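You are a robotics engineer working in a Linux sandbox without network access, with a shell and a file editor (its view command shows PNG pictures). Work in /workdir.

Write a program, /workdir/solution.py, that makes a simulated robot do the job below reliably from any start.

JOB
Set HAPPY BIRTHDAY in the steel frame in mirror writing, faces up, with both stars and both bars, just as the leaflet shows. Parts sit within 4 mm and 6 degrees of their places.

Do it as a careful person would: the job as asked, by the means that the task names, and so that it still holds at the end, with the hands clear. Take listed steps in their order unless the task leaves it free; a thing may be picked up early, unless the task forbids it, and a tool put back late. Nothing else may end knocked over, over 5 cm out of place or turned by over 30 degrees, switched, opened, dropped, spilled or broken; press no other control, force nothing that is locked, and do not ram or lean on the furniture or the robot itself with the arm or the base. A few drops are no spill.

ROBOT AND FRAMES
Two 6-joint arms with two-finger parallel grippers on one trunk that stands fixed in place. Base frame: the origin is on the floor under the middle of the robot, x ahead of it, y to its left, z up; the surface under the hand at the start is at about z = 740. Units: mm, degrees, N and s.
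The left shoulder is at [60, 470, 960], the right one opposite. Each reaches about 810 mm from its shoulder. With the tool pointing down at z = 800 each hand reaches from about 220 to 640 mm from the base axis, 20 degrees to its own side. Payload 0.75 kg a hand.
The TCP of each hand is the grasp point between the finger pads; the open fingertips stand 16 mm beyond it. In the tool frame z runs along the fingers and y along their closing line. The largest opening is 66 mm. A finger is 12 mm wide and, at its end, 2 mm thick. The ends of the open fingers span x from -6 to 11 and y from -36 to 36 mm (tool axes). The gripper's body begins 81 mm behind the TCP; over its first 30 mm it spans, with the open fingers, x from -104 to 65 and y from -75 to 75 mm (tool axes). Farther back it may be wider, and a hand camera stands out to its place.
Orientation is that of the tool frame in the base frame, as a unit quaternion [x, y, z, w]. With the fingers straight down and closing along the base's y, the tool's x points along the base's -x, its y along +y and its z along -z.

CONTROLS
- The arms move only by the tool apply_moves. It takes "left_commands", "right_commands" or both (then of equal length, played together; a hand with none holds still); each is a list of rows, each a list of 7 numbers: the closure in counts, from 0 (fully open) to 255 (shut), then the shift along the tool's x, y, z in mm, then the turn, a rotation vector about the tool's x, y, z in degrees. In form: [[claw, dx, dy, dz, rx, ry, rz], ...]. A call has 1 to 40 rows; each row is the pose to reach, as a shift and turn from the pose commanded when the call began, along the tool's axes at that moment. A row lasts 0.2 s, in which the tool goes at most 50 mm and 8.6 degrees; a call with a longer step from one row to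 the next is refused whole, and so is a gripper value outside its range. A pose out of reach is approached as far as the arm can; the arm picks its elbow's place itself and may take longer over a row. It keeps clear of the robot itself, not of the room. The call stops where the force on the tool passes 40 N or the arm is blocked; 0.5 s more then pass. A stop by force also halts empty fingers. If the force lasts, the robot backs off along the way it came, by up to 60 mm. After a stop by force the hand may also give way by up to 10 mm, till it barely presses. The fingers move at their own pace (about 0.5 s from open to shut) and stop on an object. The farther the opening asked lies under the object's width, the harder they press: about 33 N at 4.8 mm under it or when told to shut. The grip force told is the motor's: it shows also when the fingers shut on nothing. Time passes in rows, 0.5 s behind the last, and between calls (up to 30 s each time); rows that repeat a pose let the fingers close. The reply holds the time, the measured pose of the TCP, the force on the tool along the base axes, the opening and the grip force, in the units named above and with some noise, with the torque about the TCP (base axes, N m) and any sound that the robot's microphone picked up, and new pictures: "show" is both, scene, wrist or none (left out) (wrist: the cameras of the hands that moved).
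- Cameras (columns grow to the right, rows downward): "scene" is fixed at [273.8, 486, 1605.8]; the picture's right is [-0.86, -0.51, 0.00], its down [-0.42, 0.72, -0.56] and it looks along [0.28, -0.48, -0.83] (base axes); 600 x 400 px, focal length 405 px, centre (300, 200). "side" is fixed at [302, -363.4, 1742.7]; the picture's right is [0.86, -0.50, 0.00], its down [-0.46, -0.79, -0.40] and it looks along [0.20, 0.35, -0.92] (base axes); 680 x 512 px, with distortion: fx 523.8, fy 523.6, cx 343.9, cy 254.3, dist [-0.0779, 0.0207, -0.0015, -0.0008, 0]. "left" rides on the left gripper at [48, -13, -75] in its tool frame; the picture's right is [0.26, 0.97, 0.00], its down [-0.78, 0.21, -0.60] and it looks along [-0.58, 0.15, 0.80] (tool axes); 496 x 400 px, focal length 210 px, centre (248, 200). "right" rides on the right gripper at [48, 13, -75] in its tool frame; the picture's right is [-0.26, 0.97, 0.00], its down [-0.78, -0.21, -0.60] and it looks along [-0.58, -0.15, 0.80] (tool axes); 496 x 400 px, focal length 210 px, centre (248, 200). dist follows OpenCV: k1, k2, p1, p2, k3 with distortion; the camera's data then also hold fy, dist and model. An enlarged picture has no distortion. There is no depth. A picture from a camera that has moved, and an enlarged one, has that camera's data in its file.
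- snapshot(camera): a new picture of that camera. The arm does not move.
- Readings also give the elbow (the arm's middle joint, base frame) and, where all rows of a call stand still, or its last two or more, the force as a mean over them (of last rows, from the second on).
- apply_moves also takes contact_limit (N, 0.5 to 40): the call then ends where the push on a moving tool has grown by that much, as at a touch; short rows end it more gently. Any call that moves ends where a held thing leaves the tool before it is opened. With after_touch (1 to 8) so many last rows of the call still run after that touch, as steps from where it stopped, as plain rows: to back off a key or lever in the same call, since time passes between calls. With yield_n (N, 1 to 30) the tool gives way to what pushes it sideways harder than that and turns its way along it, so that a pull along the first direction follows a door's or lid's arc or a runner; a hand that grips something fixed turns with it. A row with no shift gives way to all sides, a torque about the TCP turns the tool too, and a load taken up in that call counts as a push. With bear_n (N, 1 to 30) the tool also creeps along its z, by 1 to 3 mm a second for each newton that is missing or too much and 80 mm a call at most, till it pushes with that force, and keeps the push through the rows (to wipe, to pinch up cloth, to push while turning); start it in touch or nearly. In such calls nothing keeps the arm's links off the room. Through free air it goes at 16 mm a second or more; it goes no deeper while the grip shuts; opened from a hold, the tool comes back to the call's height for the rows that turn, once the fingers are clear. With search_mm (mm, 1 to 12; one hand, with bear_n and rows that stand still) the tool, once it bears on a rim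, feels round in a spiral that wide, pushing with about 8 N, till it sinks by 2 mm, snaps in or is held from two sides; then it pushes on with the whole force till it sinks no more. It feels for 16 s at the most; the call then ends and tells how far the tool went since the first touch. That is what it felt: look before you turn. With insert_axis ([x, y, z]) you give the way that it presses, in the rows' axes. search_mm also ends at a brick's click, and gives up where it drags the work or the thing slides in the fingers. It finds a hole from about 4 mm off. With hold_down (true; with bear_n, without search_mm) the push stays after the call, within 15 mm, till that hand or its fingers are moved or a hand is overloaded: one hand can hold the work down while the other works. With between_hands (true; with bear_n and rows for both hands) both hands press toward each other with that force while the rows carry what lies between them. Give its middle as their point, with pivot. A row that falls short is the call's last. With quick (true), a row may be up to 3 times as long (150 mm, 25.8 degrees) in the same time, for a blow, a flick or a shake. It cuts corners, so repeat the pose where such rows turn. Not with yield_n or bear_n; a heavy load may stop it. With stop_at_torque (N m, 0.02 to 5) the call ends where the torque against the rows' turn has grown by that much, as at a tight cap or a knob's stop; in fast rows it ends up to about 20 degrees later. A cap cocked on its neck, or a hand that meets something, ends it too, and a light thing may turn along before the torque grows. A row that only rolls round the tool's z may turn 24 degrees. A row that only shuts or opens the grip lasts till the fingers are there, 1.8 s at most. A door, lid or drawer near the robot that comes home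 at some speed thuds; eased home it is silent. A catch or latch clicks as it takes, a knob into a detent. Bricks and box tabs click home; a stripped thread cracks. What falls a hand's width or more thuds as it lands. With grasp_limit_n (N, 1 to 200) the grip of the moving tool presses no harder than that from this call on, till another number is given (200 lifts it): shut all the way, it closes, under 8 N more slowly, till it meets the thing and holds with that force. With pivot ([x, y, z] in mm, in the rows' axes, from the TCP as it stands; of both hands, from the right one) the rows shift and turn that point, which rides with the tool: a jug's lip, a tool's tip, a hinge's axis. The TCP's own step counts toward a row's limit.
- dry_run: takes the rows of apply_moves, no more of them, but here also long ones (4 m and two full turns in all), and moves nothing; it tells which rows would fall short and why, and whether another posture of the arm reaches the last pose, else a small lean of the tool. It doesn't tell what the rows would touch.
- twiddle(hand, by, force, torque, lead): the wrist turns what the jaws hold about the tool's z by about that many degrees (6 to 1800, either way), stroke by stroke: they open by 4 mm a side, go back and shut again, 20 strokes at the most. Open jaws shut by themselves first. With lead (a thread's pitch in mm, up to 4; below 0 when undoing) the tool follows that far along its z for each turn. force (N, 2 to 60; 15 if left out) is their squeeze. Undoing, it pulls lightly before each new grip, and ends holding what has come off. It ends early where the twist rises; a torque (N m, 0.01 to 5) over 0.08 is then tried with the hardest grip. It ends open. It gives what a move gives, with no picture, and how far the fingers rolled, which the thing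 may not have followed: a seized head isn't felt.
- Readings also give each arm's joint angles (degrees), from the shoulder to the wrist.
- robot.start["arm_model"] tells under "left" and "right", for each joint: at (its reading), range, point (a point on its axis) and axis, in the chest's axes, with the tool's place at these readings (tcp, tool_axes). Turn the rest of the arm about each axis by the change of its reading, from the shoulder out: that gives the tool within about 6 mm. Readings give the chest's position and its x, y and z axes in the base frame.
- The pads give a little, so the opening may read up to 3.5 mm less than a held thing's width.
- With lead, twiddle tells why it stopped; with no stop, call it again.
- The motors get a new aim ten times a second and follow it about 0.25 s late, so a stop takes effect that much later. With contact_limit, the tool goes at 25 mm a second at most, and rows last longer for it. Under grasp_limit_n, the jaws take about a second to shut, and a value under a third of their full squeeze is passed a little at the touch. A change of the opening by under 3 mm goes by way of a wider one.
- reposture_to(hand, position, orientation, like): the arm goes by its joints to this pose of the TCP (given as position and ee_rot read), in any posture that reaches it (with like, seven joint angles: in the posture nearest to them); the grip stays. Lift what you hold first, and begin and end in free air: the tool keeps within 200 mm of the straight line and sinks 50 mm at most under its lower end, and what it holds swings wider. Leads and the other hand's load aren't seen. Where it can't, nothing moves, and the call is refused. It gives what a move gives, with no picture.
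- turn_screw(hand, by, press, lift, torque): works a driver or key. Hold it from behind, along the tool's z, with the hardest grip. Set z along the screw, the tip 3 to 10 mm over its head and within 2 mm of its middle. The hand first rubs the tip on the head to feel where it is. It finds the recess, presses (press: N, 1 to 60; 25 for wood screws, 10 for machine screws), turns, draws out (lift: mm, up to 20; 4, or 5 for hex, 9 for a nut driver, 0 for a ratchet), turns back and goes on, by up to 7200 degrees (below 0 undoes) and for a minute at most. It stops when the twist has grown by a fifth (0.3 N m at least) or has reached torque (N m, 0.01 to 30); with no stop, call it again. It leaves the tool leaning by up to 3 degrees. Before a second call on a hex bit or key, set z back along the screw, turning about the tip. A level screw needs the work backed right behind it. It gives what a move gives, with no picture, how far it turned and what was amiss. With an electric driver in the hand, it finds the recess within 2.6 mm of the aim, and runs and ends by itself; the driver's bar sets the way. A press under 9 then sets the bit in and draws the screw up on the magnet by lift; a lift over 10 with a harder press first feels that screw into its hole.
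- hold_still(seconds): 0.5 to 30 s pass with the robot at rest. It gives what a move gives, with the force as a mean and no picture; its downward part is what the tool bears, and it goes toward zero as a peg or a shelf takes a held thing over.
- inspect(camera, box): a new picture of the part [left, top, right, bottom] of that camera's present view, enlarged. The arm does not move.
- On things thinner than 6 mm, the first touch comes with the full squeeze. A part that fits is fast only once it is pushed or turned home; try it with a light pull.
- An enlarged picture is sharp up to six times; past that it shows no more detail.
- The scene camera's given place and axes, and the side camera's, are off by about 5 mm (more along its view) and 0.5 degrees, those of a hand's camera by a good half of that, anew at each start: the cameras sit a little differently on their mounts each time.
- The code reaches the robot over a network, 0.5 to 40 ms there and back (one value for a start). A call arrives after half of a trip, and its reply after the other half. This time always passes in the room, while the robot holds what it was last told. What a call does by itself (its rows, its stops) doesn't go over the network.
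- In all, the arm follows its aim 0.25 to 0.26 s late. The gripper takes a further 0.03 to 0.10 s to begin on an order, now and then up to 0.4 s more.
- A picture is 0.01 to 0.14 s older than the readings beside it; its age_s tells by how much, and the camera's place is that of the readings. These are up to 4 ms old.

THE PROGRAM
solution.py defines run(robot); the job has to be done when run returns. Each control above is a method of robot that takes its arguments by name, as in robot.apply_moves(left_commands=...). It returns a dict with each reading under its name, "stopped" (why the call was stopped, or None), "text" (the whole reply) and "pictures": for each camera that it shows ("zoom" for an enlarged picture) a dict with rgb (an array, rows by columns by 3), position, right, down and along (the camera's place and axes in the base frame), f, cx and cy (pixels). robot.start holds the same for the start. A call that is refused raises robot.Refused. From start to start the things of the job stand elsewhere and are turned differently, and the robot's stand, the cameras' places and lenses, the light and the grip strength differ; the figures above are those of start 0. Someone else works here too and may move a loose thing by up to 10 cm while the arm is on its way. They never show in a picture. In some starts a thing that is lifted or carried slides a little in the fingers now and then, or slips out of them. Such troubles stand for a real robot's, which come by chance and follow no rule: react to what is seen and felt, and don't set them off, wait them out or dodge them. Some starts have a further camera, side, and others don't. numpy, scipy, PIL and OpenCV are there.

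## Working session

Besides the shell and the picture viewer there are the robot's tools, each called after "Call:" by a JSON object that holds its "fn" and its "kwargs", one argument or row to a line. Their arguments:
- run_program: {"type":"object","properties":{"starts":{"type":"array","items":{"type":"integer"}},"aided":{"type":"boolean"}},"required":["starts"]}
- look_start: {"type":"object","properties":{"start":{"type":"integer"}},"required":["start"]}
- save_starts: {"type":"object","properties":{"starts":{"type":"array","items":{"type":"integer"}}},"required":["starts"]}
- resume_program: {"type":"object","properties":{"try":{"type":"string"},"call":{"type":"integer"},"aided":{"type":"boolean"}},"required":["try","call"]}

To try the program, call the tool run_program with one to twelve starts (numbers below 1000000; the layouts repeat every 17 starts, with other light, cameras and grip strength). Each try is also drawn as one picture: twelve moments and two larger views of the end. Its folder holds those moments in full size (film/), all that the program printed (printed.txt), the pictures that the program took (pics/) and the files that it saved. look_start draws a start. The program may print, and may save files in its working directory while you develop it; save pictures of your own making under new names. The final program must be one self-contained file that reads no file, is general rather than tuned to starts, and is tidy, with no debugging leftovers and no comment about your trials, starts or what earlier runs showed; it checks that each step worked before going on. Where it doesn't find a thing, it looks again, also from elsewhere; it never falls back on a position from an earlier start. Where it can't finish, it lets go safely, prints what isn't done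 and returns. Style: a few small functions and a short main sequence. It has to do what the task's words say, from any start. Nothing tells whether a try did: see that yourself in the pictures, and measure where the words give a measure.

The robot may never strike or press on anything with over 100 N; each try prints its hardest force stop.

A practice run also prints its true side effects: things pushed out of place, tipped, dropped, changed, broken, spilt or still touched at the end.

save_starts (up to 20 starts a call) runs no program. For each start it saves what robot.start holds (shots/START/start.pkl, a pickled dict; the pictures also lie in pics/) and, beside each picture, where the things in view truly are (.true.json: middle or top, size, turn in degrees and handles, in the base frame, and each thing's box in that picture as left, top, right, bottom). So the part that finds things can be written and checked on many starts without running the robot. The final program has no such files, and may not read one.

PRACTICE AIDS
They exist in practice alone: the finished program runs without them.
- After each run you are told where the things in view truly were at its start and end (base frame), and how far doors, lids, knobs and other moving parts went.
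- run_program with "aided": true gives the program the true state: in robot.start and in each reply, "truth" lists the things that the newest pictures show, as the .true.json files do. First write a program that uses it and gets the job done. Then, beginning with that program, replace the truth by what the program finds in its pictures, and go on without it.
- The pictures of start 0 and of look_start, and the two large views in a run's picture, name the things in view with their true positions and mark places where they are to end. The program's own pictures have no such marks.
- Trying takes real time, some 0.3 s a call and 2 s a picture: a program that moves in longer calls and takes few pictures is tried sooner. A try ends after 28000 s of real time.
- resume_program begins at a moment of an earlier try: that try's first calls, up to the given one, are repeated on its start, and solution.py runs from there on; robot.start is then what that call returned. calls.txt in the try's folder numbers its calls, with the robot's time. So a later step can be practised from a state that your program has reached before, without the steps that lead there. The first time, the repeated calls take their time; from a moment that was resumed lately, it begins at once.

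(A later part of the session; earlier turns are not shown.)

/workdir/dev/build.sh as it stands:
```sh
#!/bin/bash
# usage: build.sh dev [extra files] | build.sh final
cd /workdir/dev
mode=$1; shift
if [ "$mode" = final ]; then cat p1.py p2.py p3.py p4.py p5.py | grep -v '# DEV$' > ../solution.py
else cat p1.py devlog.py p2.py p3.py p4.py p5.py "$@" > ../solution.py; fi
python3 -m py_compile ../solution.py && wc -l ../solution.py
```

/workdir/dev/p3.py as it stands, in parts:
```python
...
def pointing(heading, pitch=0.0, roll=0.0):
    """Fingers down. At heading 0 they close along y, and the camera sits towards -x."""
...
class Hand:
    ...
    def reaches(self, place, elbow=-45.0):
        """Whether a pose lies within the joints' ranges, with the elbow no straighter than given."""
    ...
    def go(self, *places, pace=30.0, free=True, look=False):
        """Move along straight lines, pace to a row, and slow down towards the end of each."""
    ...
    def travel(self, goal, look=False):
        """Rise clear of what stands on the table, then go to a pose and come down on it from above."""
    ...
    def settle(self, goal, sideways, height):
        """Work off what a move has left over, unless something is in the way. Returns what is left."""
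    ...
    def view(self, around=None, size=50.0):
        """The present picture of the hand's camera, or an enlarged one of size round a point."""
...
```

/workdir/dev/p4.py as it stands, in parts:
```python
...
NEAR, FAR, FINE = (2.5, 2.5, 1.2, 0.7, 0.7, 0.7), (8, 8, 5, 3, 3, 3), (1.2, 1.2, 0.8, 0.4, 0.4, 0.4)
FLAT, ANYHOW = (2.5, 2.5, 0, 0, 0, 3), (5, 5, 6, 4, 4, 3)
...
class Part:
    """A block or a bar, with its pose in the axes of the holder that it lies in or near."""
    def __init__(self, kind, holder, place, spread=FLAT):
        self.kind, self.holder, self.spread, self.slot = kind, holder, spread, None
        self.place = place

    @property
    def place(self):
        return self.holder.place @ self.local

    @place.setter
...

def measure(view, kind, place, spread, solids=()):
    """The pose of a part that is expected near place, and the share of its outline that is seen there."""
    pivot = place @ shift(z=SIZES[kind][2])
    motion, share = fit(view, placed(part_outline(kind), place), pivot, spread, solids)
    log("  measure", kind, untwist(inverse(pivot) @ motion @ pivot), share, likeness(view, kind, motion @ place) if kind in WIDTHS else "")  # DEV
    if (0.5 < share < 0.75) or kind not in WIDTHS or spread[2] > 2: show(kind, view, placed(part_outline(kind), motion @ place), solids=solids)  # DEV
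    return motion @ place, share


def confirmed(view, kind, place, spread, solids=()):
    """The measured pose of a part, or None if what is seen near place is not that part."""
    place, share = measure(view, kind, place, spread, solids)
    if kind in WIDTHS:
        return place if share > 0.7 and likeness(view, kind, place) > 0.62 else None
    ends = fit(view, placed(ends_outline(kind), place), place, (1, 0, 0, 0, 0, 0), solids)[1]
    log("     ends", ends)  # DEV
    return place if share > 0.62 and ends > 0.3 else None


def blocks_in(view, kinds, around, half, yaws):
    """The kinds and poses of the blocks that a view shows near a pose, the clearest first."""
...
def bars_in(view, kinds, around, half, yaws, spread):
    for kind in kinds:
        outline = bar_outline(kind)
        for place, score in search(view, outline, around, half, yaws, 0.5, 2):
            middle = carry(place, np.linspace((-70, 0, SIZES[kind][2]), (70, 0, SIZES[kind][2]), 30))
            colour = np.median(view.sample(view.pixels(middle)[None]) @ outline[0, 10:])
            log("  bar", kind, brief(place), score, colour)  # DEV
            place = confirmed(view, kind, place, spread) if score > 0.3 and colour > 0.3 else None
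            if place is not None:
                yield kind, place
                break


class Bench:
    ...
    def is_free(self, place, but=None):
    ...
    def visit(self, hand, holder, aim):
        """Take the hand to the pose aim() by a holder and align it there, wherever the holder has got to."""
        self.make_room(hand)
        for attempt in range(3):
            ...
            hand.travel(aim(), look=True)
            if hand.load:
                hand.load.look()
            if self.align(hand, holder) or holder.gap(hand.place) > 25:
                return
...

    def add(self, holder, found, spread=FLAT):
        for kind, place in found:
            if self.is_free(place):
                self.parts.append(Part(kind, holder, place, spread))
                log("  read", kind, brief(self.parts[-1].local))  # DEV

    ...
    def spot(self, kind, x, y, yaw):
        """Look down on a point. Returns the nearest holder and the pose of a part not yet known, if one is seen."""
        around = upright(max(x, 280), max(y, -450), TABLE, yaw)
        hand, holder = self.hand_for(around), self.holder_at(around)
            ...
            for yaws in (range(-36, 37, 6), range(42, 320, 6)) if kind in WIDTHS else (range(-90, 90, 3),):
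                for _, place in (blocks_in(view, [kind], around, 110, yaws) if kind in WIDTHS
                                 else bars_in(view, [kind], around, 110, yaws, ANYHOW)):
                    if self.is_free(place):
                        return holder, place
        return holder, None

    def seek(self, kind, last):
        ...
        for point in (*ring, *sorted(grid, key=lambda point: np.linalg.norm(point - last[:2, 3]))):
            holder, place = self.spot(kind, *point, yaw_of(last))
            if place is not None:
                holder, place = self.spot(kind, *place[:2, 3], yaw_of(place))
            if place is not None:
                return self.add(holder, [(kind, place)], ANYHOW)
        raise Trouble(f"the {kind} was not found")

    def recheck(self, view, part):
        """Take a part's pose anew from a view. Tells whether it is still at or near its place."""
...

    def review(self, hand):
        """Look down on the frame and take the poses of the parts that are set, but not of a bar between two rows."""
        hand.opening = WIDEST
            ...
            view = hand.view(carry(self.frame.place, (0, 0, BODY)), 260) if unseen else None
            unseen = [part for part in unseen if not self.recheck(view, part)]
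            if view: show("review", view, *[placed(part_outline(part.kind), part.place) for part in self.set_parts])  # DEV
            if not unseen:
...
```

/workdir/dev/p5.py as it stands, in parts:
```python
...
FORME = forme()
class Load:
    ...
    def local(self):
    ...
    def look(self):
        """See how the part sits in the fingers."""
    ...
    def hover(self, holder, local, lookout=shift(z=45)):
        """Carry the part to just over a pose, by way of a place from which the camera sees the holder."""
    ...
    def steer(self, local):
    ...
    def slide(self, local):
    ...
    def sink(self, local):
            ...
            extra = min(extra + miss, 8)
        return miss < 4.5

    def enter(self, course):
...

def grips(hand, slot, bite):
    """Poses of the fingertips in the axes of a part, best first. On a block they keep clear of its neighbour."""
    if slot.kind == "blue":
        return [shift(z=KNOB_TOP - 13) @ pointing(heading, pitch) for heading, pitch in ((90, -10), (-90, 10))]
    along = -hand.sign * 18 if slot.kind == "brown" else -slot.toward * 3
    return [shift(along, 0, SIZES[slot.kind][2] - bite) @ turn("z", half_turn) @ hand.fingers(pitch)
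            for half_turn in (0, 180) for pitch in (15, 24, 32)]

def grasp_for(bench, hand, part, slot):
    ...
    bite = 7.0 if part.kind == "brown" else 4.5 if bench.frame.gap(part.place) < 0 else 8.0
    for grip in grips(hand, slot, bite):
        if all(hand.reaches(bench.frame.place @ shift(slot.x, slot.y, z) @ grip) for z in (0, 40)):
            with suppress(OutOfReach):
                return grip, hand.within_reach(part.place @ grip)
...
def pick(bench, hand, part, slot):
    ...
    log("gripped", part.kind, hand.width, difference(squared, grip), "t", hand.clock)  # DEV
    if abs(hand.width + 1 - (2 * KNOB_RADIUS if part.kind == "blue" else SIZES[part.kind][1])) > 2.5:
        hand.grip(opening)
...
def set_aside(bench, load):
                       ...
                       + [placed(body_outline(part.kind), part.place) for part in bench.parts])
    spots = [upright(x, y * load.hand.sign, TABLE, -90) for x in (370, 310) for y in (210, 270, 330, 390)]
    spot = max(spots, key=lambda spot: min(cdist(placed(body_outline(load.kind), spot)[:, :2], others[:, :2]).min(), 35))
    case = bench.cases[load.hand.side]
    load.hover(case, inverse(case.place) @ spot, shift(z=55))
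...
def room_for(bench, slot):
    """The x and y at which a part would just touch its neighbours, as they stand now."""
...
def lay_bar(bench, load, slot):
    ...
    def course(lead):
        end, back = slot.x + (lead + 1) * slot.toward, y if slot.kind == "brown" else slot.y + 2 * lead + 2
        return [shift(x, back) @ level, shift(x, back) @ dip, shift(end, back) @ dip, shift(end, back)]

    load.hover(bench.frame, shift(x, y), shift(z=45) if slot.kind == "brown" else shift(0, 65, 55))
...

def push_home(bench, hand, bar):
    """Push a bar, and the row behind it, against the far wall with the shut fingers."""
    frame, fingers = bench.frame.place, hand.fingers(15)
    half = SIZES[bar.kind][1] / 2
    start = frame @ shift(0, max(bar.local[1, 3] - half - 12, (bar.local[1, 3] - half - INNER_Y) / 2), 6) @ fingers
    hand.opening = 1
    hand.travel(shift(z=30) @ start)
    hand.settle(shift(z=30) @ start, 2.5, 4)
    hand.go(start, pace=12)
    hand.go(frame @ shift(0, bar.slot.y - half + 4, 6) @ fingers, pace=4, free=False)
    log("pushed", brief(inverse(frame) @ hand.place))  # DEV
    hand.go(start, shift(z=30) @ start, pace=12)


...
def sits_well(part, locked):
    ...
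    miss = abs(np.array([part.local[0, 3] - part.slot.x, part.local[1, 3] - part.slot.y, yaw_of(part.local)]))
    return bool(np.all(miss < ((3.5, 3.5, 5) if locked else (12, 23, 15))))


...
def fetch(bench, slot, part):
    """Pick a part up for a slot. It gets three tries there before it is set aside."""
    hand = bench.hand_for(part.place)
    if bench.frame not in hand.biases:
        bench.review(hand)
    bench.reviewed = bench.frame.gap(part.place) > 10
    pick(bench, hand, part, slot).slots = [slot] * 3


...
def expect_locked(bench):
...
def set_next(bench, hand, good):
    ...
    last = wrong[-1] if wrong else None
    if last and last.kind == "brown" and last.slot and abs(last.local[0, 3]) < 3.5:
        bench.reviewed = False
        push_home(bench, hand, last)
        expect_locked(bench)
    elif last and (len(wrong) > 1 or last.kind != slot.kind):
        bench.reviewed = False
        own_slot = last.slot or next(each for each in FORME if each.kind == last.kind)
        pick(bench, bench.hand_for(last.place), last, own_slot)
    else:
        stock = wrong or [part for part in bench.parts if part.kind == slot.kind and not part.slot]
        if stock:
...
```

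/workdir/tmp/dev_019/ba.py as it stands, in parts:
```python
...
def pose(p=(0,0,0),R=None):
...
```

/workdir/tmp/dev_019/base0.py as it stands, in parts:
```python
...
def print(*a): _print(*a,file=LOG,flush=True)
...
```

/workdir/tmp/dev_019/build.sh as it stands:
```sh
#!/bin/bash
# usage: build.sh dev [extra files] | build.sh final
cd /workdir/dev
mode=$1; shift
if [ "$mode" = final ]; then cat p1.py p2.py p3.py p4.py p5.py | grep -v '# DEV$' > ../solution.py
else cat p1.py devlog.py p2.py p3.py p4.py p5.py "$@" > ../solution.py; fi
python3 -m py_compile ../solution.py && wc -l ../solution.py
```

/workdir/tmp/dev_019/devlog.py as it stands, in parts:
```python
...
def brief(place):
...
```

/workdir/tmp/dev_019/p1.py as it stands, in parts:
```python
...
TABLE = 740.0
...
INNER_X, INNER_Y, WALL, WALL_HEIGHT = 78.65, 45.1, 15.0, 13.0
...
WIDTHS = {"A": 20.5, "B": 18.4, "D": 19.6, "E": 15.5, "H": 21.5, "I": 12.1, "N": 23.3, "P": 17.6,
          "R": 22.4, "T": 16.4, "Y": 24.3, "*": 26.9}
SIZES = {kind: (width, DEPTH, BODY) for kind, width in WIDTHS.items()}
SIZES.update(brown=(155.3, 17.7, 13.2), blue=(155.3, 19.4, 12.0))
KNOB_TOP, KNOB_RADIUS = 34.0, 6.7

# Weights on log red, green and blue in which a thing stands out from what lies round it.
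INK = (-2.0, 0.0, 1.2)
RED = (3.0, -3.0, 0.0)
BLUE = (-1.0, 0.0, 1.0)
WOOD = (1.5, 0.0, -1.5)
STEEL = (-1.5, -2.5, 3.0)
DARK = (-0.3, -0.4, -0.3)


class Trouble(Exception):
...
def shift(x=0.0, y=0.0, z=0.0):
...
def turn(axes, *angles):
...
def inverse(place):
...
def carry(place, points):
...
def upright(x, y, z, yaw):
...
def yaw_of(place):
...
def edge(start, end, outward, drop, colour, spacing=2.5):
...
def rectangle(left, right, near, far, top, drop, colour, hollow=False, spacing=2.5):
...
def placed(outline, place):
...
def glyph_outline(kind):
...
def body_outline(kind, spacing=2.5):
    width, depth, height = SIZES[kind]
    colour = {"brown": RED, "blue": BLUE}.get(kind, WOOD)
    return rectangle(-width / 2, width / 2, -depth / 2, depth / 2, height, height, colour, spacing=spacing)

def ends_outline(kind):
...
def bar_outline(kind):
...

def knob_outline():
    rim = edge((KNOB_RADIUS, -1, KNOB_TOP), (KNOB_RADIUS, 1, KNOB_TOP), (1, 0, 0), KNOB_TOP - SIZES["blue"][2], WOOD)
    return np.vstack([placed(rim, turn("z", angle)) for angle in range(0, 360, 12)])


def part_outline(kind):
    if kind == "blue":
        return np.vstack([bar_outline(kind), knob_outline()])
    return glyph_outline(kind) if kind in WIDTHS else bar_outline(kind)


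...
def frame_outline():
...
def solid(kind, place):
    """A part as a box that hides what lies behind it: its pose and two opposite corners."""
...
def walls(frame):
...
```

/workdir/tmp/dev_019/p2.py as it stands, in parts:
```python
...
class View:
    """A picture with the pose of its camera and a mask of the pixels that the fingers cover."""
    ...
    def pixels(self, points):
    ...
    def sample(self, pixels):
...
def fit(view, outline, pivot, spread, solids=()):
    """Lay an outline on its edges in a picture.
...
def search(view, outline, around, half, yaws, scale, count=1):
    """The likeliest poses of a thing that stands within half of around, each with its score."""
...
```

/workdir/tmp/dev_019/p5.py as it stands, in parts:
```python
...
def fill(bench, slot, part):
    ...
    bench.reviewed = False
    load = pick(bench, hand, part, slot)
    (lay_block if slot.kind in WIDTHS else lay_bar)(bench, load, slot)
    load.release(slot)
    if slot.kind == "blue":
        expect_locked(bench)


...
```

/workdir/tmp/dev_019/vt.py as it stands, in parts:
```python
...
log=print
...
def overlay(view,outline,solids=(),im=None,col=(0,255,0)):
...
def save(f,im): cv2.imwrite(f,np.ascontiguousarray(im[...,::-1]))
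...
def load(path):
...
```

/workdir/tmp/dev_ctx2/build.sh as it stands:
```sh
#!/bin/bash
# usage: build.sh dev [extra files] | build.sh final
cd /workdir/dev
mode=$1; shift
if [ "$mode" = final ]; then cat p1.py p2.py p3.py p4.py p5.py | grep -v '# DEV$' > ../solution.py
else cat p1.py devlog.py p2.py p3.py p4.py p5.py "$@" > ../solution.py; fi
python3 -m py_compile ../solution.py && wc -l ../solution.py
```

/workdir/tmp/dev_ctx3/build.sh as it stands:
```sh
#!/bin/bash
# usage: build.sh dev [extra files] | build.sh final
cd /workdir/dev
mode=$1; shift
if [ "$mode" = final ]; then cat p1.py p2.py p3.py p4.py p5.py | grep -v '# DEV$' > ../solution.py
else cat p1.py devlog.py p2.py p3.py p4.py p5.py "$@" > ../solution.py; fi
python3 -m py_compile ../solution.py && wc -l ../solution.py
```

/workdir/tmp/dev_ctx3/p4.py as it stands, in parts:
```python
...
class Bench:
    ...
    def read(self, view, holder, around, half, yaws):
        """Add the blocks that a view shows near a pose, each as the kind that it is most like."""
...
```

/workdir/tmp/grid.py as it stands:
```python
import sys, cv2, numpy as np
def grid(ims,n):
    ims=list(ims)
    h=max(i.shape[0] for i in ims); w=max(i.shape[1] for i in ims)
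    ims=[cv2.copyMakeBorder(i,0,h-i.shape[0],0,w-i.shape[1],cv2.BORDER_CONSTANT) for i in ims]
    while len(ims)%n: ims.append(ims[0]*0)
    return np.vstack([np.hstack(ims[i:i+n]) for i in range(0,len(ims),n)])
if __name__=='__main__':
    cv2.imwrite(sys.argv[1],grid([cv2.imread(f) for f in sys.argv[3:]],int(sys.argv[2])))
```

```bash
cd /workdir; cat > tmp/f1.py <<'EOF'
exec(open('/workdir/dev/vt.py').read())
import glob, re
def show(*a, **k): pass
exec(open('/workdir/dev/p4.py').read())
out=[]
for d in sorted(glob.glob('/workdir/runs/01[89]_start*')+glob.glob('/workdir/runs/020_start*')):
    fr=[l for l in open(d+'/log.txt') if l.startswith('refound frame')][-1]
    v=[float(x) for x in re.findall(r'-?\d+\.?\d*',fr)]
    for f in sorted(glob.glob(d+'/pics/*_zoom.png')):
        p=load(f)
        if not (300<p['f']<420) or int(os.path.basename(f)[:3])>440 if False else not (300<p['f']<420): continue
        if np.hypot(p['position'][0]-v[0],p['position'][1]-v[1])>70: continue
        out.append((f,v))
print(len(out))
res=[]
for f,v in out:
    p=load(f); view=View(p)
    F=upright(v[0],v[1],750,v[5])
    F=search(view,frame_outline(),F,40,range(-9,10,3),0.3)[0][0]
    for sp in (FAR,FINE):
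        m,sh=fit(view,placed(frame_outline(),F),view.eye@shift(z=90),sp,walls(F)); F=m@F
    def tint(w,pts): return view.sample(view.pixels(carry(F,pts))[None])[0]@w
    blue=np.median(tint(BLUE,np.linspace((-70,-36,12),(70,-36,12),30)))
    brown=np.median(tint(RED,np.linspace((-70,8,13),(70,8,13),30)))
    if blue>0.6 or brown>0.9:
        res.append((f,F)); print(f[14:],round(sh,2),round(blue,2),round(brown,2), 'wall blue',tint(BLUE,[(-82,-35,13),(82,-35,13),(0,-50,13)]),'wall red',tint(RED,[(-82,8,13),(82,8,13)])) if blue>0.6 else None
pickle.dump(res,open('/workdir/tmp/frames.pkl','wb'))
print(len(res))
EOF
python3 tmp/f1.py
```

```text
361
018_start11/pics/433_zoom.png 0.52 0.89 0.83 wall blue [0.12 0.1  0.09] wall red [-0.15 -0.07]
018_start9/pics/418_zoom.png 0.48 1.23 0.05 wall blue [ 0.51  0.39 -0.21] wall red [-0.93 -0.74]
018_start9/pics/420_zoom.png 0.58 1.18 0.13 wall blue [0.5  0.4  0.09] wall red [-0.95 -0.67]
019_start12/pics/378_zoom.png 0.54 0.84 1.0 wall blue [0.08 0.03 0.06] wall red [-0.09  0.01]
019_start14/pics/368_zoom.png 0.55 0.87 0.89 wall blue [ 0.06  0.11 -0.16] wall red [-0.08 -0.1 ]
020_start15/pics/416_zoom.png 0.52 0.91 0.87 wall blue [0.13 0.06 0.12] wall red [-0.09 -0.02]
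020_start17/pics/402_zoom.png 0.41 0.89 1.26 wall blue [ 0.96  0.08 -0.86] wall red [-0.13 -0.08]
020_start18/pics/396_zoom.png 0.48 0.85 0.9 wall blue [ 0.07 -0.   -0.07] wall red [-0.04  0.08]
020_start18/pics/398_zoom.png 0.54 0.88 0.9 wall blue [ 0.06  0.01 -0.02] wall red [0.92 0.02]
020_start20/pics/407_zoom.png 0.53 0.81 1.0 wall blue [ 0.03 -0.02 -0.54] wall red [-0.03  0.09]
020_start21/pics/406_zoom.png 0.54 0.96 0.8 wall blue [0.19 0.12 0.13] wall red [-0.2 -0.1]
020_start6/pics/400_zoom.png 0.55 0.83 0.95 wall blue [0.03 0.09 0.03] wall red [-0.06  0.  ]
132
```

```bash
cd /workdir; for d in runs/01[89]_start* runs/020_start*; do echo -n "$d: "; grep '^  bar ' $d/log.txt | head -7 | sed 's/\[.*\]//' | awk '{printf "%s %s/%s; ", $2,$3,$4}'; echo; done; cat > tmp/f2.py <<'EOF'
exec(open('/workdir/dev/vt.py').read())
import glob
for d in sorted(glob.glob('/workdir/runs/01[89]_start*')+glob.glob('/workdir/runs/020_start*')):
    o=[]
    for side in ('left','right'):
        for f in sorted(glob.glob(d+f'/pics/0[012]*_{side}.png'))[1:5:3]:
            v=View(load(f)); o.append((round(float(np.median(v.log@np.float32(RED))),2),round(float(np.median(v.log@np.float32(BLUE))),2)))
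    print(d[14:],o)
EOF
python3 tmp/f2.py
```

```text
runs/018_start11: brown 0.59/1.1; blue 0.37/-0.38; blue 0.27/-0.39; brown 0.53/0.44; brown 0.53/0.35; blue 0.73/0.85; 
runs/018_start9: brown 0.73/1.35; blue 0.34/-0.46; blue 0.24/-0.43; brown 0.47/-0.19; brown 0.44/-0.24; blue 0.74/1.2; 
runs/019_start10: brown 0.63/1.08; blue 0.4/-0.38; blue 0.18/-0.33; brown 0.46/0.43; brown 0.42/0.4; blue 0.86/0.87; 
runs/019_start12: brown 0.83/1.05; blue 0.47/-0.39; blue 0.25/-0.35; brown 0.49/0.48; brown 0.44/0.43; blue 0.89/0.81; 
runs/019_start14: brown 0.63/1.03; blue 0.45/-0.4; blue 0.24/-0.36; brown 0.46/0.44; brown 0.43/0.39; blue 0.77/0.83; 
runs/019_start15: brown 0.69/1.1; blue 0.4/-0.4; blue 0.18/-0.36; brown 0.46/0.43; brown 0.43/0.39; blue 0.61/0.85; 
runs/019_start17: brown 0.74/1.19; blue 0.32/-0.48; blue 0.22/-0.46; brown 0.49/0.41; brown 0.45/0.46; blue 0.7/0.83; 
runs/019_start18: brown 0.76/1.28; blue 0.35/-0.5; blue 0.25/-0.49; brown 0.44/0.47; brown 0.44/0.47; blue 0.89/0.82; 
runs/019_start19: brown 0.9/1.16; blue 0.42/-0.41; blue 0.27/-0.43; brown 0.45/0.55; brown 0.43/0.58; blue 0.8/0.74; 
runs/019_start6: brown 0.67/1.15; blue 0.39/-0.4; blue 0.22/-0.36; brown 0.45/0.45; brown 0.42/0.41; blue 0.71/0.81; 
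runs/020_start15: brown 0.67/1.1; blue 0.4/-0.4; blue 0.18/-0.36; brown 0.47/0.43; brown 0.43/0.39; blue 0.63/0.85; 
runs/020_start17: brown 0.71/1.2; blue 0.32/-0.47; blue 0.22/-0.46; brown 0.48/0.42; brown 0.46/0.46; blue 0.7/0.83; blue 0.82/0.93; 
runs/020_start18: brown 0.75/1.29; blue 0.36/-0.53; blue 0.16/-0.5; brown 0.43/0.47; brown 0.43/0.47; blue 0.89/0.81; 
runs/020_start20: brown 0.69/1.35; blue 0.45/-0.51; blue 0.22/-0.47; brown 0.44/0.62; brown 0.43/0.63; blue 0.84/0.78; 
runs/020_start21: brown 0.69/1.11; blue 0.45/-0.39; blue 0.22/-0.33; brown 0.47/0.33; brown 0.44/0.38; blue 0.68/0.9; 
runs/020_start6: brown 0.69/1.16; blue 0.39/-0.36; blue 0.26/-0.38; brown 0.44/0.45; brown 0.42/0.41; blue 0.69/0.81; 
018_start11 [(0.07, -0.06), (0.07, -0.06), (-0.01, -0.01), (-0.0, -0.01)]
018_start9 [(0.05, -0.08), (0.05, -0.09), (-0.61, 0.26), (-0.64, 0.26)]
019_start10 [(0.03, -0.02), (0.04, -0.03), (0.05, -0.03), (0.04, -0.02)]
019_start12 [(0.02, -0.05), (0.01, -0.05), (0.1, -0.1), (0.07, -0.08)]
019_start14 [(-0.05, -0.0), (-0.01, -0.03), (0.04, -0.04), (0.03, -0.04)]
019_start15 [(0.05, -0.05), (0.05, -0.04), (0.01, -0.03), (0.0, -0.02)]
019_start17 [(0.17, -0.11), (0.14, -0.11), (0.05, -0.06), (0.05, -0.06)]
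019_start18 [(0.23, -0.17), (0.25, -0.17), (0.09, -0.09), (0.07, -0.08)]
019_start19 [(0.07, -0.09), (0.05, -0.08), (0.17, -0.16), (0.17, -0.16)]
019_start6 [(0.02, 0.0), (0.04, -0.01), (0.03, -0.08), (0.03, -0.09)]
020_start15 [(0.05, -0.05), (0.05, -0.04), (0.01, -0.03), (0.0, -0.02)]
020_start17 [(0.17, -0.11), (0.14, -0.11), (0.05, -0.06), (0.05, -0.06)]
020_start18 [(0.23, -0.17), (0.25, -0.17), (0.09, -0.09), (0.08, -0.08)]
020_start20 [(0.14, -0.11), (0.16, -0.12), (0.18, -0.16), (0.17, -0.16)]
020_start21 [(0.07, -0.04), (0.05, -0.02), (-0.06, 0.04), (-0.06, 0.04)]
020_start6 [(0.02, 0.0), (0.04, -0.01), (0.03, -0.08), (0.03, -0.09)]
```

```bash
cd /workdir; cat > tmp/f3.py <<'EOF'
exec(open('/workdir/dev/vt.py').read())
def show(*a, **k): pass
def log(*a): pass
exec(open('/workdir/dev/p4.py').read()); exec(open('/workdir/dev/p5.py').read())
res=pickle.load(open('/workdir/tmp/frames.pkl','rb'))
def coloured(view, kind, points):
    w=np.float32(BLUE if kind=="blue" else RED)
    return view.sample(view.pixels(points)[None])[0]@w-np.median(view.log@w)
ims=[]
for f,F in res:
    view=View(load(f))
    if np.median(coloured(view,'blue',carry(F,np.linspace((-70,-36,12),(70,-36,12),30))))<0.5: continue
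    sol=lambda F: walls(F)+[solid(s.kind,F@shift(s.x,s.y-1)) for s in FORME[:-1]]
    for sp in (NEAR,FINE):
        m,sh=fit(view,placed(frame_outline(),F),view.eye@shift(z=90),sp,sol(F)+[solid('blue',F@shift(0,-34))]); F=m@F
    P=F@shift(0,-34)
    m,ks=fit(view,placed(knob_outline(),P),P,(2,2,0,0,0,0),sol(F))
    m2,s2=fit(view,placed(part_outline('blue'),P),P,(1,1,0,0,0,0.3),sol(F))
    e=[fit(view,placed(ends_outline('blue'),m2@P),P,(1,0,0,0,0,0),sol(F))[1]]
    rim=rectangle(-INNER_X-2.5,INNER_X+2.5,-INNER_Y-2.5,INNER_Y+2.5,13,0,DARK); rim=rim[rim[:,1]<-29]
    c=coloured(view,'blue',carry(F,rim[:,:3]))
    print(f[14:],round(sh,2),'knob',(inverse(F)@m@P)[:2,3],round(ks,2),'all',(inverse(F)@m2@P)[:2,3],round(s2,2),np.round(e,2),'rim max',c.max().round(2),(c>0.5).sum())
    im=overlay(view,placed(part_outline('blue'),m2@P),sol(F)); ims.append(cv2.resize(im[20:380,80:280],None,fx=1.3,fy=1.3,interpolation=cv2.INTER_CUBIC))
save('/workdir/tmp/g1.png',np.vstack([np.hstack(ims[:6]),np.hstack(ims[6:12])]))
EOF
python3 tmp/f3.py
```

```text
018_start11/pics/433_zoom.png 0.72 knob [  2.34 -35.11] 1.0 all [  1.91 -35.03] 0.95 [1.] rim max 0.12 0
018_start9/pics/418_zoom.png 0.93 knob [ -1.28 -35.69] 1.0 all [ -1.07 -35.62] 0.92 [0.89] rim max 0.25 0
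018_start9/pics/420_zoom.png 0.95 knob [  0.1  -35.07] 1.0 all [  0.15 -35.04] 0.94 [0.95] rim max 0.24 0
019_start12/pics/378_zoom.png 1.0 knob [  1.29 -34.86] 1.0 all [  1.28 -34.84] 0.95 [0.51] rim max 0.21 0
019_start14/pics/368_zoom.png 0.94 knob [  0.47 -34.85] 1.0 all [  0.84 -34.83] 0.72 [0.5] rim max 0.12 0
020_start15/pics/416_zoom.png 0.63 knob [ -1.75 -33.92] 0.62 all [  2.6  -34.48] 0.63 [1.] rim max 0.16 0
020_start17/pics/402_zoom.png 0.63 knob [ -2.9  -35.31] 0.8 all [ -3.53 -35.4 ] 0.72 [1.] rim max 1.03 25
020_start18/pics/396_zoom.png 0.61 knob [  0.19 -32.67] 0.74 all [ -0.28 -35.11] 0.52 [0.5] rim max 0.17 0
020_start18/pics/398_zoom.png 0.69 knob [  2.77 -35.5 ] 0.85 all [  4.16 -35.5 ] 0.6 [1.] rim max 0.18 0
020_start20/pics/407_zoom.png 1.0 knob [  1.19 -34.96] 1.0 all [  0.19 -34.91] 0.79 [0.51] rim max 0.19 0
020_start21/pics/406_zoom.png 0.95 knob [  1.09 -34.61] 1.0 all [  0.99 -34.91] 0.93 [0.97] rim max 0.14 0
020_start6/pics/400_zoom.png 0.98 knob [  2.58 -34.56] 1.0 all [  0.2  -35.12] 0.41 [0.5] rim max 0.17 0
```

View /workdir/tmp/g1.png

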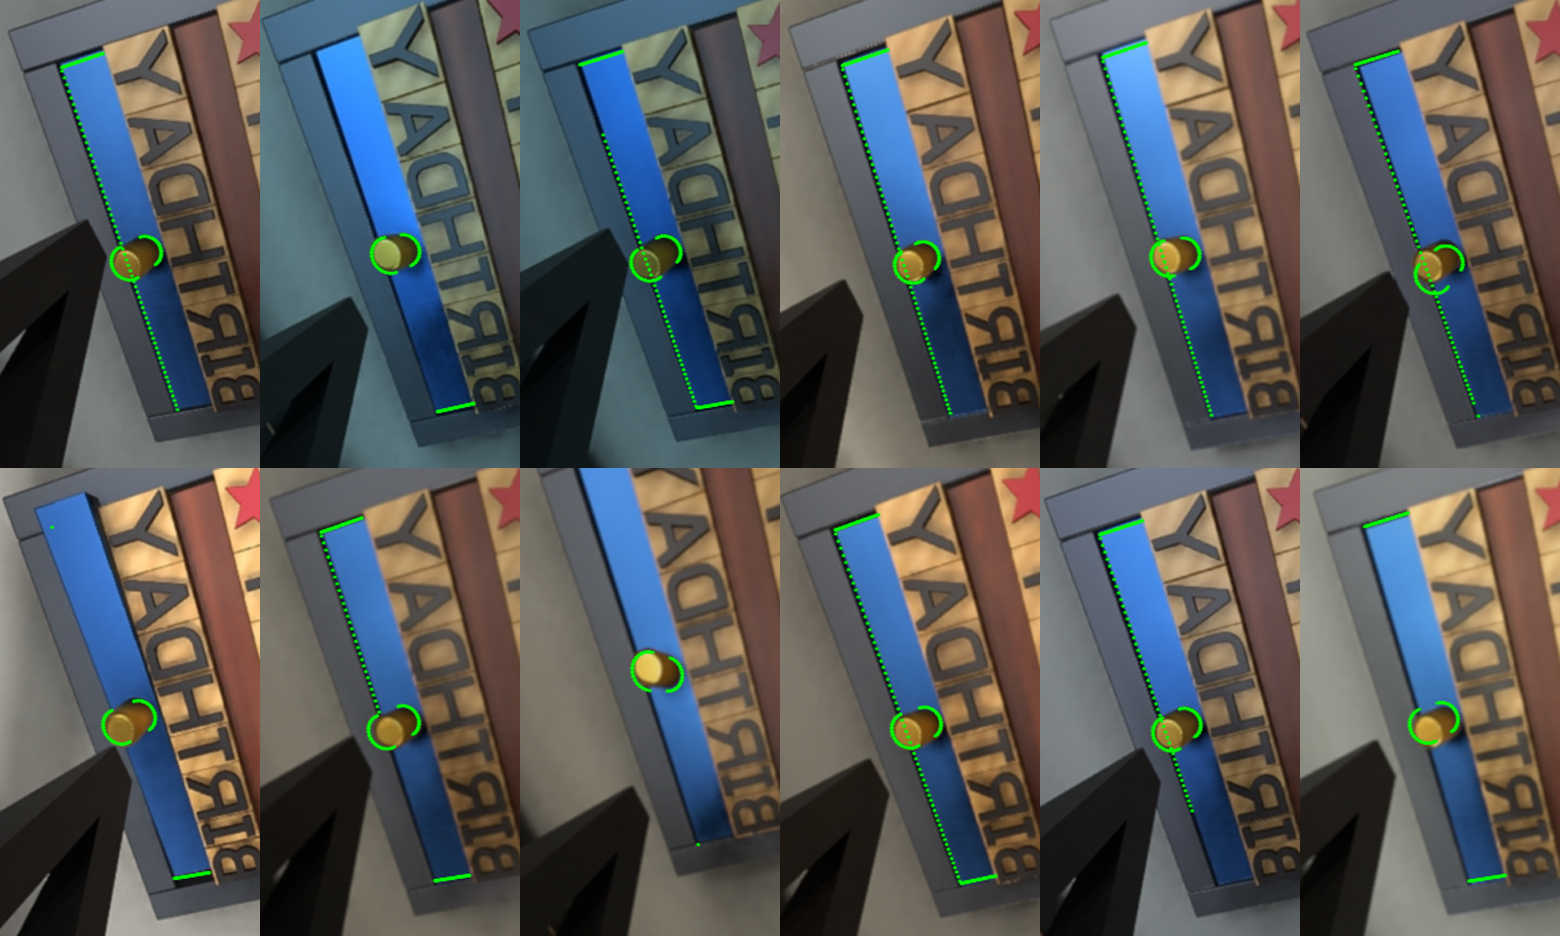

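```bash
cd /workdir; cat > tmp/f4.py <<'EOF'
import glob,re
for d in sorted(glob.glob('/workdir/runs/020_start*')+glob.glob('/workdir/runs/019_start*')):
    w0=None; prev=None; out=[]
    for l in open(d+'/log.txt'):
        if l.startswith('gripped'): k=l.split()[1]; w0=float(l.split()[2])
        if ' slid ' in l: prev=l
        if ' relaxed ' in l and prev:
            dw=float(prev.split(' w ')[1])-w0
            z=float(re.findall(r'-?\d+\.?\d*',prev.split('[')[1])[2])
            if abs(dw)>0.25 or k in('brown','blue'): out.append(f'{k}:{dw:+.1f}/z{z:.1f}')
    print(d[14:],*out)
EOF
python3 tmp/f4.py; for s in 6 15 17; do grep -h -A12 'hover brown' runs/020_start$s/log.txt | grep -e slid -e steered -e relaxed | sed 's/  */ /g' ; done
```

```text
019_start10
019_start12
019_start14
019_start15
019_start17
019_start18
019_start19
019_start6
020_start15 brown:+0.0/z0.2 blue:+0.0/z2.2
020_start17 brown:-0.5/z0.2 blue:+0.7/z4.3
020_start18 brown:-1.1/z-0.3 blue:+0.0/z2.3
020_start20 brown:+0.0/z-1.0 blue:+0.0/z1.6
020_start21 brown:+0.0/z-1.6 blue:+0.0/z2.0
020_start6 brown:+0.0/z-1.3 blue:+0.0/z1.8
 steered brown [ -5.37 -15. 14.74 0.08 -0.07 -0.11] F [-0.1 -0.8 1.3] w 16.7
 slid brown [ -5.89 -14.27 14.57 -0.04 0.34 -0.11] F [-3.3 6.7 0.7] w 16.7
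 slid brown [ -5.64 -14.45 10.77 0.08 5.16 -0.19] F [-3.8 7. 1.2] w 16.7
 slid brown [ 0.47 -12.37 8.95 -0.06 5.72 -0.12] F [-3.9 11.9 2.2] w 16.7
 slid brown [ 0.91 -11.55 -1.32 -0.29 0.8 0.18] F [ 3.6 -3.8 -0.7] w 16.7
 relaxed brown [ 0.77 -12.05 -0.25 -0.47 1.11 0.08] F [-3.4 4. 0.3] w 16.7
 steered brown [ -6.64 -19.54 13.53 -0.02 0.5 0.24] F [-1.9 2.7 2.6] w 16.9
 slid brown [ -5.87 -19.15 14.28 -0.26 -0.02 -0.04] F [ 0.2 -2.2 -2.2] w 16.9
 slid brown [ -3.85 -20.34 10.46 0.02 4.67 -0.39] F [-3.9 7.1 0.4] w 16.9
 slid brown [ 0.28 -17.37 7.75 -0.17 5.55 -0.33] F [-4.3 15.2 4. ] w 16.9
 slid brown [ 1. -16.34 0.16 -0.12 1.06 -0.1 ] F [ 2.3 -1.6 2.9] w 16.9
 relaxed brown [ 0.56 -16.67 0.6 -0.18 0.98 -0.18] F [-3. 4.5 0.7] w 16.9
 steered brown [ -5.98 -14.25 15.4 -0.09 0.19 -0.1 ] F [-4.1 5.7 3.1] w 16.6
 slid brown [ -4.93 -14.09 14.48 -0.12 0.03 0.05] F [-1.2 1. 2.3] w 16.6
 slid brown [ -5.88 -12.94 9.18 -0. 5.01 -0.1 ] F [-4.3 7.3 0.8] w 16.6
 slid brown [ -0.38 -11.43 5.73 -0.21 5.75 0.04] F [-5. 11.4 2.4] w 16.5
 slid brown [ 0.97 -10.72 0.16 -0.08 0.68 0.15] F [2. 0.7 3.8] w 16.5
 relaxed brown [ 0.93 -10.62 0.34 -0.09 0.52 0.14] F [-2.5 4.9 1.7] w 16.5
```

```bash
cd /workdir; cp -r dev tmp/dev_020; python3 - <<'EOF'
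import re
def sub(f, old, new):
    s=open(f).read()
    assert s.count(old)==1, (f, s.count(old), old)
    open(f,'w').write(s.replace(old,new))
p1,p2,p3,p4,p5=[f'dev/p{i}.py' for i in range(1,6)]
sub(p1,'''SIZES.update(brown=(155.3, 17.7, 13.2), blue=(155.3, 19.4, 12.0))
KNOB_TOP, KNOB_RADIUS = 34.0, 6.7
''','''SIZES.update(brown=(155.3, 17.7, 13.2), blue=(155.3, 19.4, 12.0))
SIZES["fallen"] = (155.3, 12.0, 19.4)  # the blue bar on its side, with its knob towards y
KNOB_TOP, KNOB_RADIUS = 34.0, 6.7
''')
sub(p1,'''DARK = (-0.3, -0.4, -0.3)
''','''DARK = (-0.3, -0.4, -0.3)
BAR_COLOURS = {"brown": RED, "blue": BLUE, "fallen": BLUE}
''')
sub(p1,'''    colour = {"brown": RED, "blue": BLUE}.get(kind, WOOD)
''','''    colour = BAR_COLOURS.get(kind, WOOD)
''')
sub(p1,'''def knob_outline():
    rim = edge((KNOB_RADIUS, -1, KNOB_TOP), (KNOB_RADIUS, 1, KNOB_TOP), (1, 0, 0), KNOB_TOP - SIZES["blue"][2], WOOD)
    return np.vstack([placed(rim, turn("z", angle)) for angle in range(0, 360, 12)])


def part_outline(kind):
    if kind == "blue":
        return np.vstack([bar_outline(kind), knob_outline()])
    return glyph_outline(kind) if kind in WIDTHS else bar_outline(kind)
''','''def knob_outline(kind):
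    length = KNOB_TOP - SIZES["blue"][2]
    if kind == "fallen":
        _, depth, height = SIZES[kind]
        return rectangle(-KNOB_RADIUS, KNOB_RADIUS, depth / 2, depth / 2 + length, height / 2, 0, WOOD, spacing=1)
    rim = edge((KNOB_RADIUS, -1, KNOB_TOP), (KNOB_RADIUS, 1, KNOB_TOP), (1, 0, 0), length, WOOD)
    return np.vstack([placed(rim, turn("z", angle)) for angle in range(0, 360, 12)])


def part_outline(kind):
    if kind in WIDTHS:
        return glyph_outline(kind)
    return bar_outline(kind) if kind == "brown" else np.vstack([bar_outline(kind), knob_outline(kind)])
''')
s=open(p2).read()
s=s.rstrip('\n')+'''


def coloured(view, kind, points):
    """Which points show the colour of a bar, as against the picture as a whole."""
    weights = np.float32(BAR_COLOURS[kind])
    return view.sample(view.pixels(points)[None])[0] @ weights > np.median(view.log @ weights) + 0.5


'''
open(p2,'w').write(s)
sub(p4,'''        self.place = place

    @property
    def place(self):
        return self.holder.place @ self.local
''','''        self.place, self.overhang, self.pushes = place, None, 0

    @property
    def place(self):
        return self.holder.place @ self.local
''')
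sub(p4,'''    ends = fit(view, placed(ends_outline(kind), place), place, (1, 0, 0, 0, 0, 0), solids)[1]
    log("     ends", ends)  # DEV
    return place if share > 0.62 and ends > 0.3 else None
''','''    detail, least = (ends_outline(kind), 0.3) if kind == "brown" else (knob_outline(kind), 0.5)
    clear = fit(view, placed(detail, place), place, (1, 0, 0, 0, 0, 0), solids)[1]
    log("     ends", clear)  # DEV
    return place if share > 0.62 and clear > least else None
''')
sub(p4,'''    for kind in kinds:
        outline = bar_outline(kind)
        for place, score in search(view, outline, around, half, yaws, 0.5, 2):
            middle = carry(place, np.linspace((-70, 0, SIZES[kind][2]), (70, 0, SIZES[kind][2]), 30))
            colour = np.median(view.sample(view.pixels(middle)[None]) @ outline[0, 10:])
            log("  bar", kind, brief(place), score, colour)  # DEV
            place = confirmed(view, kind, place, spread) if score > 0.3 and colour > 0.3 else None
            if place is not None:
                yield kind, place
                break
''','''    """The kinds and poses of the bars that a view shows near a pose."""
    for kind in kinds:
        middle = np.linspace((-70, 0, SIZES[kind][2]), (70, 0, SIZES[kind][2]), 30)
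        guesses = [place @ turn("z", half_turn) for place, score in search(view, bar_outline(kind), around, half, yaws, 0.5, 2)
                   if score > 0.3 and coloured(view, kind, carry(place, middle)).mean() > 0.5 for half_turn in (0, 180)]
        for guess in guesses:
            log("  bar", kind, brief(guess))  # DEV
            place = confirmed(view, kind, guess, spread)
            if place is not None:
                yield kind, place
                break


def overhang(view, bar):
    """Where a bar in the frame shows over a wall, as a point and the way outwards. None if it is down."""
    x, y, middle = INNER_X + 2.5, INNER_Y + 2.5, bar.local[1, 3]
    rim = rectangle(-x, x, -y, y, WALL_HEIGHT, 0, STEEL)
    rim = rim[(middle - 16 < rim[:, 1]) & (rim[:, 1] < middle + 5)]
    rim = rim[coloured(view, bar.kind, carry(bar.holder.place, rim[:, :3]))]
    log("  overhang", bar.kind, len(rim))  # DEV
    for points in (rim[rim[:, 3] != 0], rim):
        if len(points) > 1:
            return points[:, :3].mean(axis=0), points[0, 3:6]
    return None
''')
sub(p4,'''            if hand.load:
                hand.load.look()
''','''            if hand.load and holder is self.frame:
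                hand.load.look()
''')
sub(p4,'''        """Look down on a point. Returns the nearest holder and the pose of a part not yet known, if one is seen."""
''','''        """Look down on a point. Returns a part of a kind that is seen there and not yet known, or None."""
''')
sub(p4,'''                for _, place in (blocks_in(view, [kind], around, 110, yaws) if kind in WIDTHS
                                 else bars_in(view, [kind], around, 110, yaws, ANYHOW)):
                    if self.is_free(place):
                        return holder, place
        return holder, None
''','''                for seen, place in (blocks_in(view, [kind], around, 110, yaws) if kind in WIDTHS
                                    else bars_in(view, guises(kind), around, 110, yaws, ANYHOW)):
                    if self.is_free(place):
                        return Part(seen, holder, place, ANYHOW)
        return None
''')
sub(p4,'''            holder, place = self.spot(kind, *point, yaw_of(last))
            if place is not None:
                holder, place = self.spot(kind, *place[:2, 3], yaw_of(place))
            if place is not None:
                return self.add(holder, [(kind, place)], ANYHOW)
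''','''            part = self.spot(kind, *point, yaw_of(last))
            part = part and self.spot(kind, *part.place[:2, 3], yaw_of(part.place))
            if part:
                log("  FOUND", part.kind, brief(part.place))  # DEV
                return self.parts.append(part)
''')
sub(p4,'''    def add(self, holder, found, spread=FLAT):
        for kind, place in found:
            if self.is_free(place):
                self.parts.append(Part(kind, holder, place, spread))
''','''    def add(self, holder, found):
        for kind, place in found:
            if self.is_free(place):
                self.parts.append(Part(kind, holder, place))
''')
sub(p4,'''def measure(view, kind''','''def guises(kind):
    """The kinds as which a part may turn up."""
    return ["blue", "fallen"] if kind in ("blue", "fallen") else [kind]


def measure(view, kind''')
sub(p4,'''    def review(self, hand):
''','''    def verify(self, view, part):
        """Take the pose of a part that is set from a view. Of the blue bar only the knob stands clear."""
        part.overhang = None if part.kind in WIDTHS else overhang(view, part)
        if part.overhang or part.kind != "blue":
            return bool(part.overhang) or self.recheck(view, part)
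        guess = self.frame.place @ shift(0, part.slot.y - 1.5)
        motion, share = fit(view, placed(knob_outline("blue"), guess), guess, (2, 2, 0, 0, 0, 0))
        part.place = motion @ guess
        log("  knob", brief(part.local), share)  # DEV
        return share > 0.8

    def review(self, hand):
''')
sub(p4,"if not self.recheck(view, part)]","if not self.verify(view, part)]")
# p5
sub(p5,'''        return miss < 4.5
''','''        return miss < 4.5 and self.hand.width < self.width + 0.5
''')
sub(p5,'''def grips(hand, slot, bite):
    """Poses of the fingertips in the axes of a part, best first. On a block they keep clear of its neighbour."""
    if slot.kind == "blue":
        return [shift(z=KNOB_TOP - 13) @ pointing(heading, pitch) for heading, pitch in ((90, -10), (-90, 10))]
    along = -hand.sign * 18 if slot.kind == "brown" else -slot.toward * 3
    return [shift(along, 0, SIZES[slot.kind][2] - bite) @ turn("z", half_turn) @ hand.fingers(pitch)
''','''def grips(hand, kind, slot, bite):
    """Poses of the fingertips in the axes of a part, best first. On a block they keep clear of its neighbour."""
    if kind == "blue":
        return [shift(z=KNOB_TOP - 13) @ pointing(heading, pitch) for heading, pitch in ((90, -10), (-90, 10))]
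    if kind == "fallen":
        return [shift(0, 19, SIZES[kind][2] / 2) @ pointing(90, pitch) @ shift(z=6) for pitch in (35, 5)]
    along = -hand.sign * 18 if kind == "brown" else -slot.toward * 3
    return [shift(along, 0, SIZES[kind][2] - bite) @ turn("z", half_turn) @ hand.fingers(pitch)
''')
sub(p5,'''    for grip in grips(hand, slot, bite):
        if all(hand.reaches(bench.frame.place @ shift(slot.x, slot.y, z) @ grip) for z in (0, 40)):
''','''    for grip in grips(hand, part.kind, slot, bite):
        if part.kind != slot.kind or all(hand.reaches(bench.frame.place @ shift(slot.x, slot.y, z) @ grip) for z in (0, 40)):
''')
sub(p5,'''(2 * KNOB_RADIUS if part.kind == "blue" else''','''(2 * KNOB_RADIUS if slot.kind == "blue" else''')
sub(p5,'''    spots = [upright(x, y * load.hand.sign, TABLE, -90) for x in (370, 310) for y in (210, 270, 330, 390)]
    spot = max(spots, key=lambda spot: min(cdist(placed(body_outline(load.kind), spot)[:, :2], others[:, :2]).min(), 35))
''','''    spots = [upright(x, y * load.hand.sign, TABLE, yaw) for yaw in (-90, 90) for x in (370, 310) for y in (210, 270, 330, 390)]
    spot = max(spots, key=lambda spot: load.hand.reaches(spot @ inverse(load.held))
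               * min(cdist(placed(body_outline(load.kind), spot)[:, :2], others[:, :2]).min(), 35))
''')
sub(p5,'''        end, back = slot.x + (lead + 1) * slot.toward, y if slot.kind == "brown" else slot.y + 2 * lead + 2
        return [shift(x, back) @ level, shift(x, back) @ dip, shift(end, back) @ dip, shift(end, back)]
''','''        end, back = slot.x + (lead + 4) * slot.toward, y if slot.kind == "brown" else slot.y + lead + 6
        return [shift(x, back) @ level, shift(x, back) @ dip, shift(end + 2 * slot.toward, back) @ dip, shift(end, back)]
''')
sub(p5,'''def push_home(bench, hand, bar):
    """Push a bar, and the row behind it, against the far wall with the shut fingers."""
    frame, fingers = bench.frame.place, hand.fingers(15)
    half = SIZES[bar.kind][1] / 2
    start = frame @ shift(0, max(bar.local[1, 3] - half - 12, (bar.local[1, 3] - half - INNER_Y) / 2), 6) @ fingers
    hand.opening = 1
    hand.travel(shift(z=30) @ start)
    hand.settle(shift(z=30) @ start, 2.5, 4)
    hand.go(start, pace=12)
    hand.go(frame @ shift(0, bar.slot.y - half + 4, 6) @ fingers, pace=4, free=False)
    log("pushed", brief(inverse(frame) @ hand.place))  # DEV
    hand.go(start, shift(z=30) @ start, pace=12)
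''','''def push(bench, hand, *points):
    """Push with the shut fingers from one point of the frame to another."""
    start, end = (bench.frame.place @ shift(*point) @ hand.fingers(15) for point in points)
    hand.opening = 1
    hand.travel(shift(z=30) @ start)
    hand.settle(shift(z=30) @ start, 2.5, 4)
    hand.go(start, pace=12)
    hand.go(end, pace=4, free=False)
    log("pushed", points, brief(inverse(bench.frame.place) @ hand.place))  # DEV
    hand.go(start, shift(z=30) @ start, pace=12)


def push_home(bench, hand, bar):
    """Push a bar off the wall that it rests on or, once it is down, with its row against the far wall."""
    bar.pushes += 1
    if bar.overhang:
        point, outward = bar.overhang
        push(bench, hand, point + 26 * outward + (0, 0, 6), point - 5 * outward + (0, 0, 6))
        return
    edge_now, edge_home = np.array([bar.local[1, 3], bar.slot.y]) - SIZES[bar.kind][1] / 2
    push(bench, hand, (0, max(edge_now - 12, (edge_now - INNER_Y) / 2), 6), (0, edge_home + 4, 6))
    expect_locked(bench)
''')
sub(p5,'''    return bool(np.all(miss < ((3.5, 3.5, 5) if locked else (12, 23, 15))))
''','''    return not part.overhang and np.all(miss < ((3.5, 3.8, 5) if locked else (12, 23, 15)))
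''')
sub(p5,'''    """Pick a part up for a slot. It gets three tries there before it is set aside."""
''','''    """Pick a part up for a slot. It gets three tries there before it is set aside.

    A fallen bar is set aside at once, turned so far that it drops back on to its underside.
    """
''')
sub(p5,'''    pick(bench, hand, part, slot).slots = [slot] * 3
''','''    load = pick(bench, hand, part, slot)
    if part.kind == "fallen":
        load.kind, load.held = "blue", inverse(shift(z=KNOB_TOP - 6) @ pointing(90, -42) @ shift(z=6))
    else:
        load.slots = [slot] * 3
''')
sub(p5,'''    if last and last.kind == "brown" and last.slot and abs(last.local[0, 3]) < 3.5:
        bench.reviewed = False
        push_home(bench, hand, last)
        expect_locked(bench)
    elif last and (len(wrong) > 1 or last.kind != slot.kind):
        bench.reviewed = False
        own_slot = last.slot or next(each for each in FORME if each.kind == last.kind)
''','''    if last and last.slot and last.pushes < 4 and (last.overhang or last.kind == "brown"):
        bench.reviewed = False
        push_home(bench, hand, last)
    elif last and (len(wrong) > 1 or slot.kind not in guises(last.kind)):
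        bench.reviewed = False
        own_slot = last.slot or next(each for each in FORME if each.kind in guises(last.kind))
''')
sub(p5,"if part.kind == slot.kind and not part.slot]","if part.kind in guises(slot.kind) and not part.slot]")
EOF
cat > tmp/t1.py <<'EOF'
exec(open('/workdir/dev/vt.py').read())
for h,p in ((90,35),(90,-42),(90,-10)):
    R=pointing(h,p); print(h,p,'toolz',R[:3,2],'toolx(camera side)',R[:3,0])
EOF
python3 tmp/t1.py; tail -5 dev/p2.py
```

```text
90 35 toolz [-0.   -0.57 -0.82] toolx(camera side) [-0.   -0.82  0.57]
90 -42 toolz [ 0.    0.67 -0.74] toolx(camera side) [-0.   -0.74 -0.67]
90 -10 toolz [ 0.    0.17 -0.98] toolx(camera side) [-0.   -0.98 -0.17]
    """Which points show the colour of a bar, as against the picture as a whole."""
    weights = np.float32(BAR_COLOURS[kind])
    return view.sample(view.pixels(points)[None])[0] @ weights > np.median(view.log @ weights) + 0.5
```

```bash
cd /workdir; cat > dev/x2.py <<'EOF'


import os as _os, re as _re
_START = int((_re.findall(r"start(\d+)", _os.getcwd()) or [-1])[-1])
log("CWD", _os.getcwd(), _START)
_rng = np.random.default_rng(abs(_START))
_lay_bar, _done = lay_bar, set()


def lay_bar(bench, load, slot):
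    if slot.kind in _done:
        return _lay_bar(bench, load, slot)
    _done.add(slot.kind)
    mode = _START % 3
    y = room_for(bench, slot)[1] - (17 if slot.kind == "brown" else 5)
    dx = -6 if mode == 0 else 7 if mode == 1 else 0
    log("SABOTAGE", slot.kind, mode)
    if slot.kind == "brown" and mode == 2:
        return _lay_bar(bench, load, slot)
    load.hover(bench.frame, shift(dx, y), shift(z=45) if slot.kind == "brown" else shift(0, 65, 55))
    load.steer(shift(dx, y, 15))
    if slot.kind == "blue":
        load.slide(shift(dx, slot.y + 10, 15))
        load.steer(shift(dx, slot.y - (6 if mode == 2 else 1), 14))
    load.slide(shift(*load.local[:2, 3], 10))
EOF
dev/build.sh dev x2.py
```

```text
1488 ../solution.py
```

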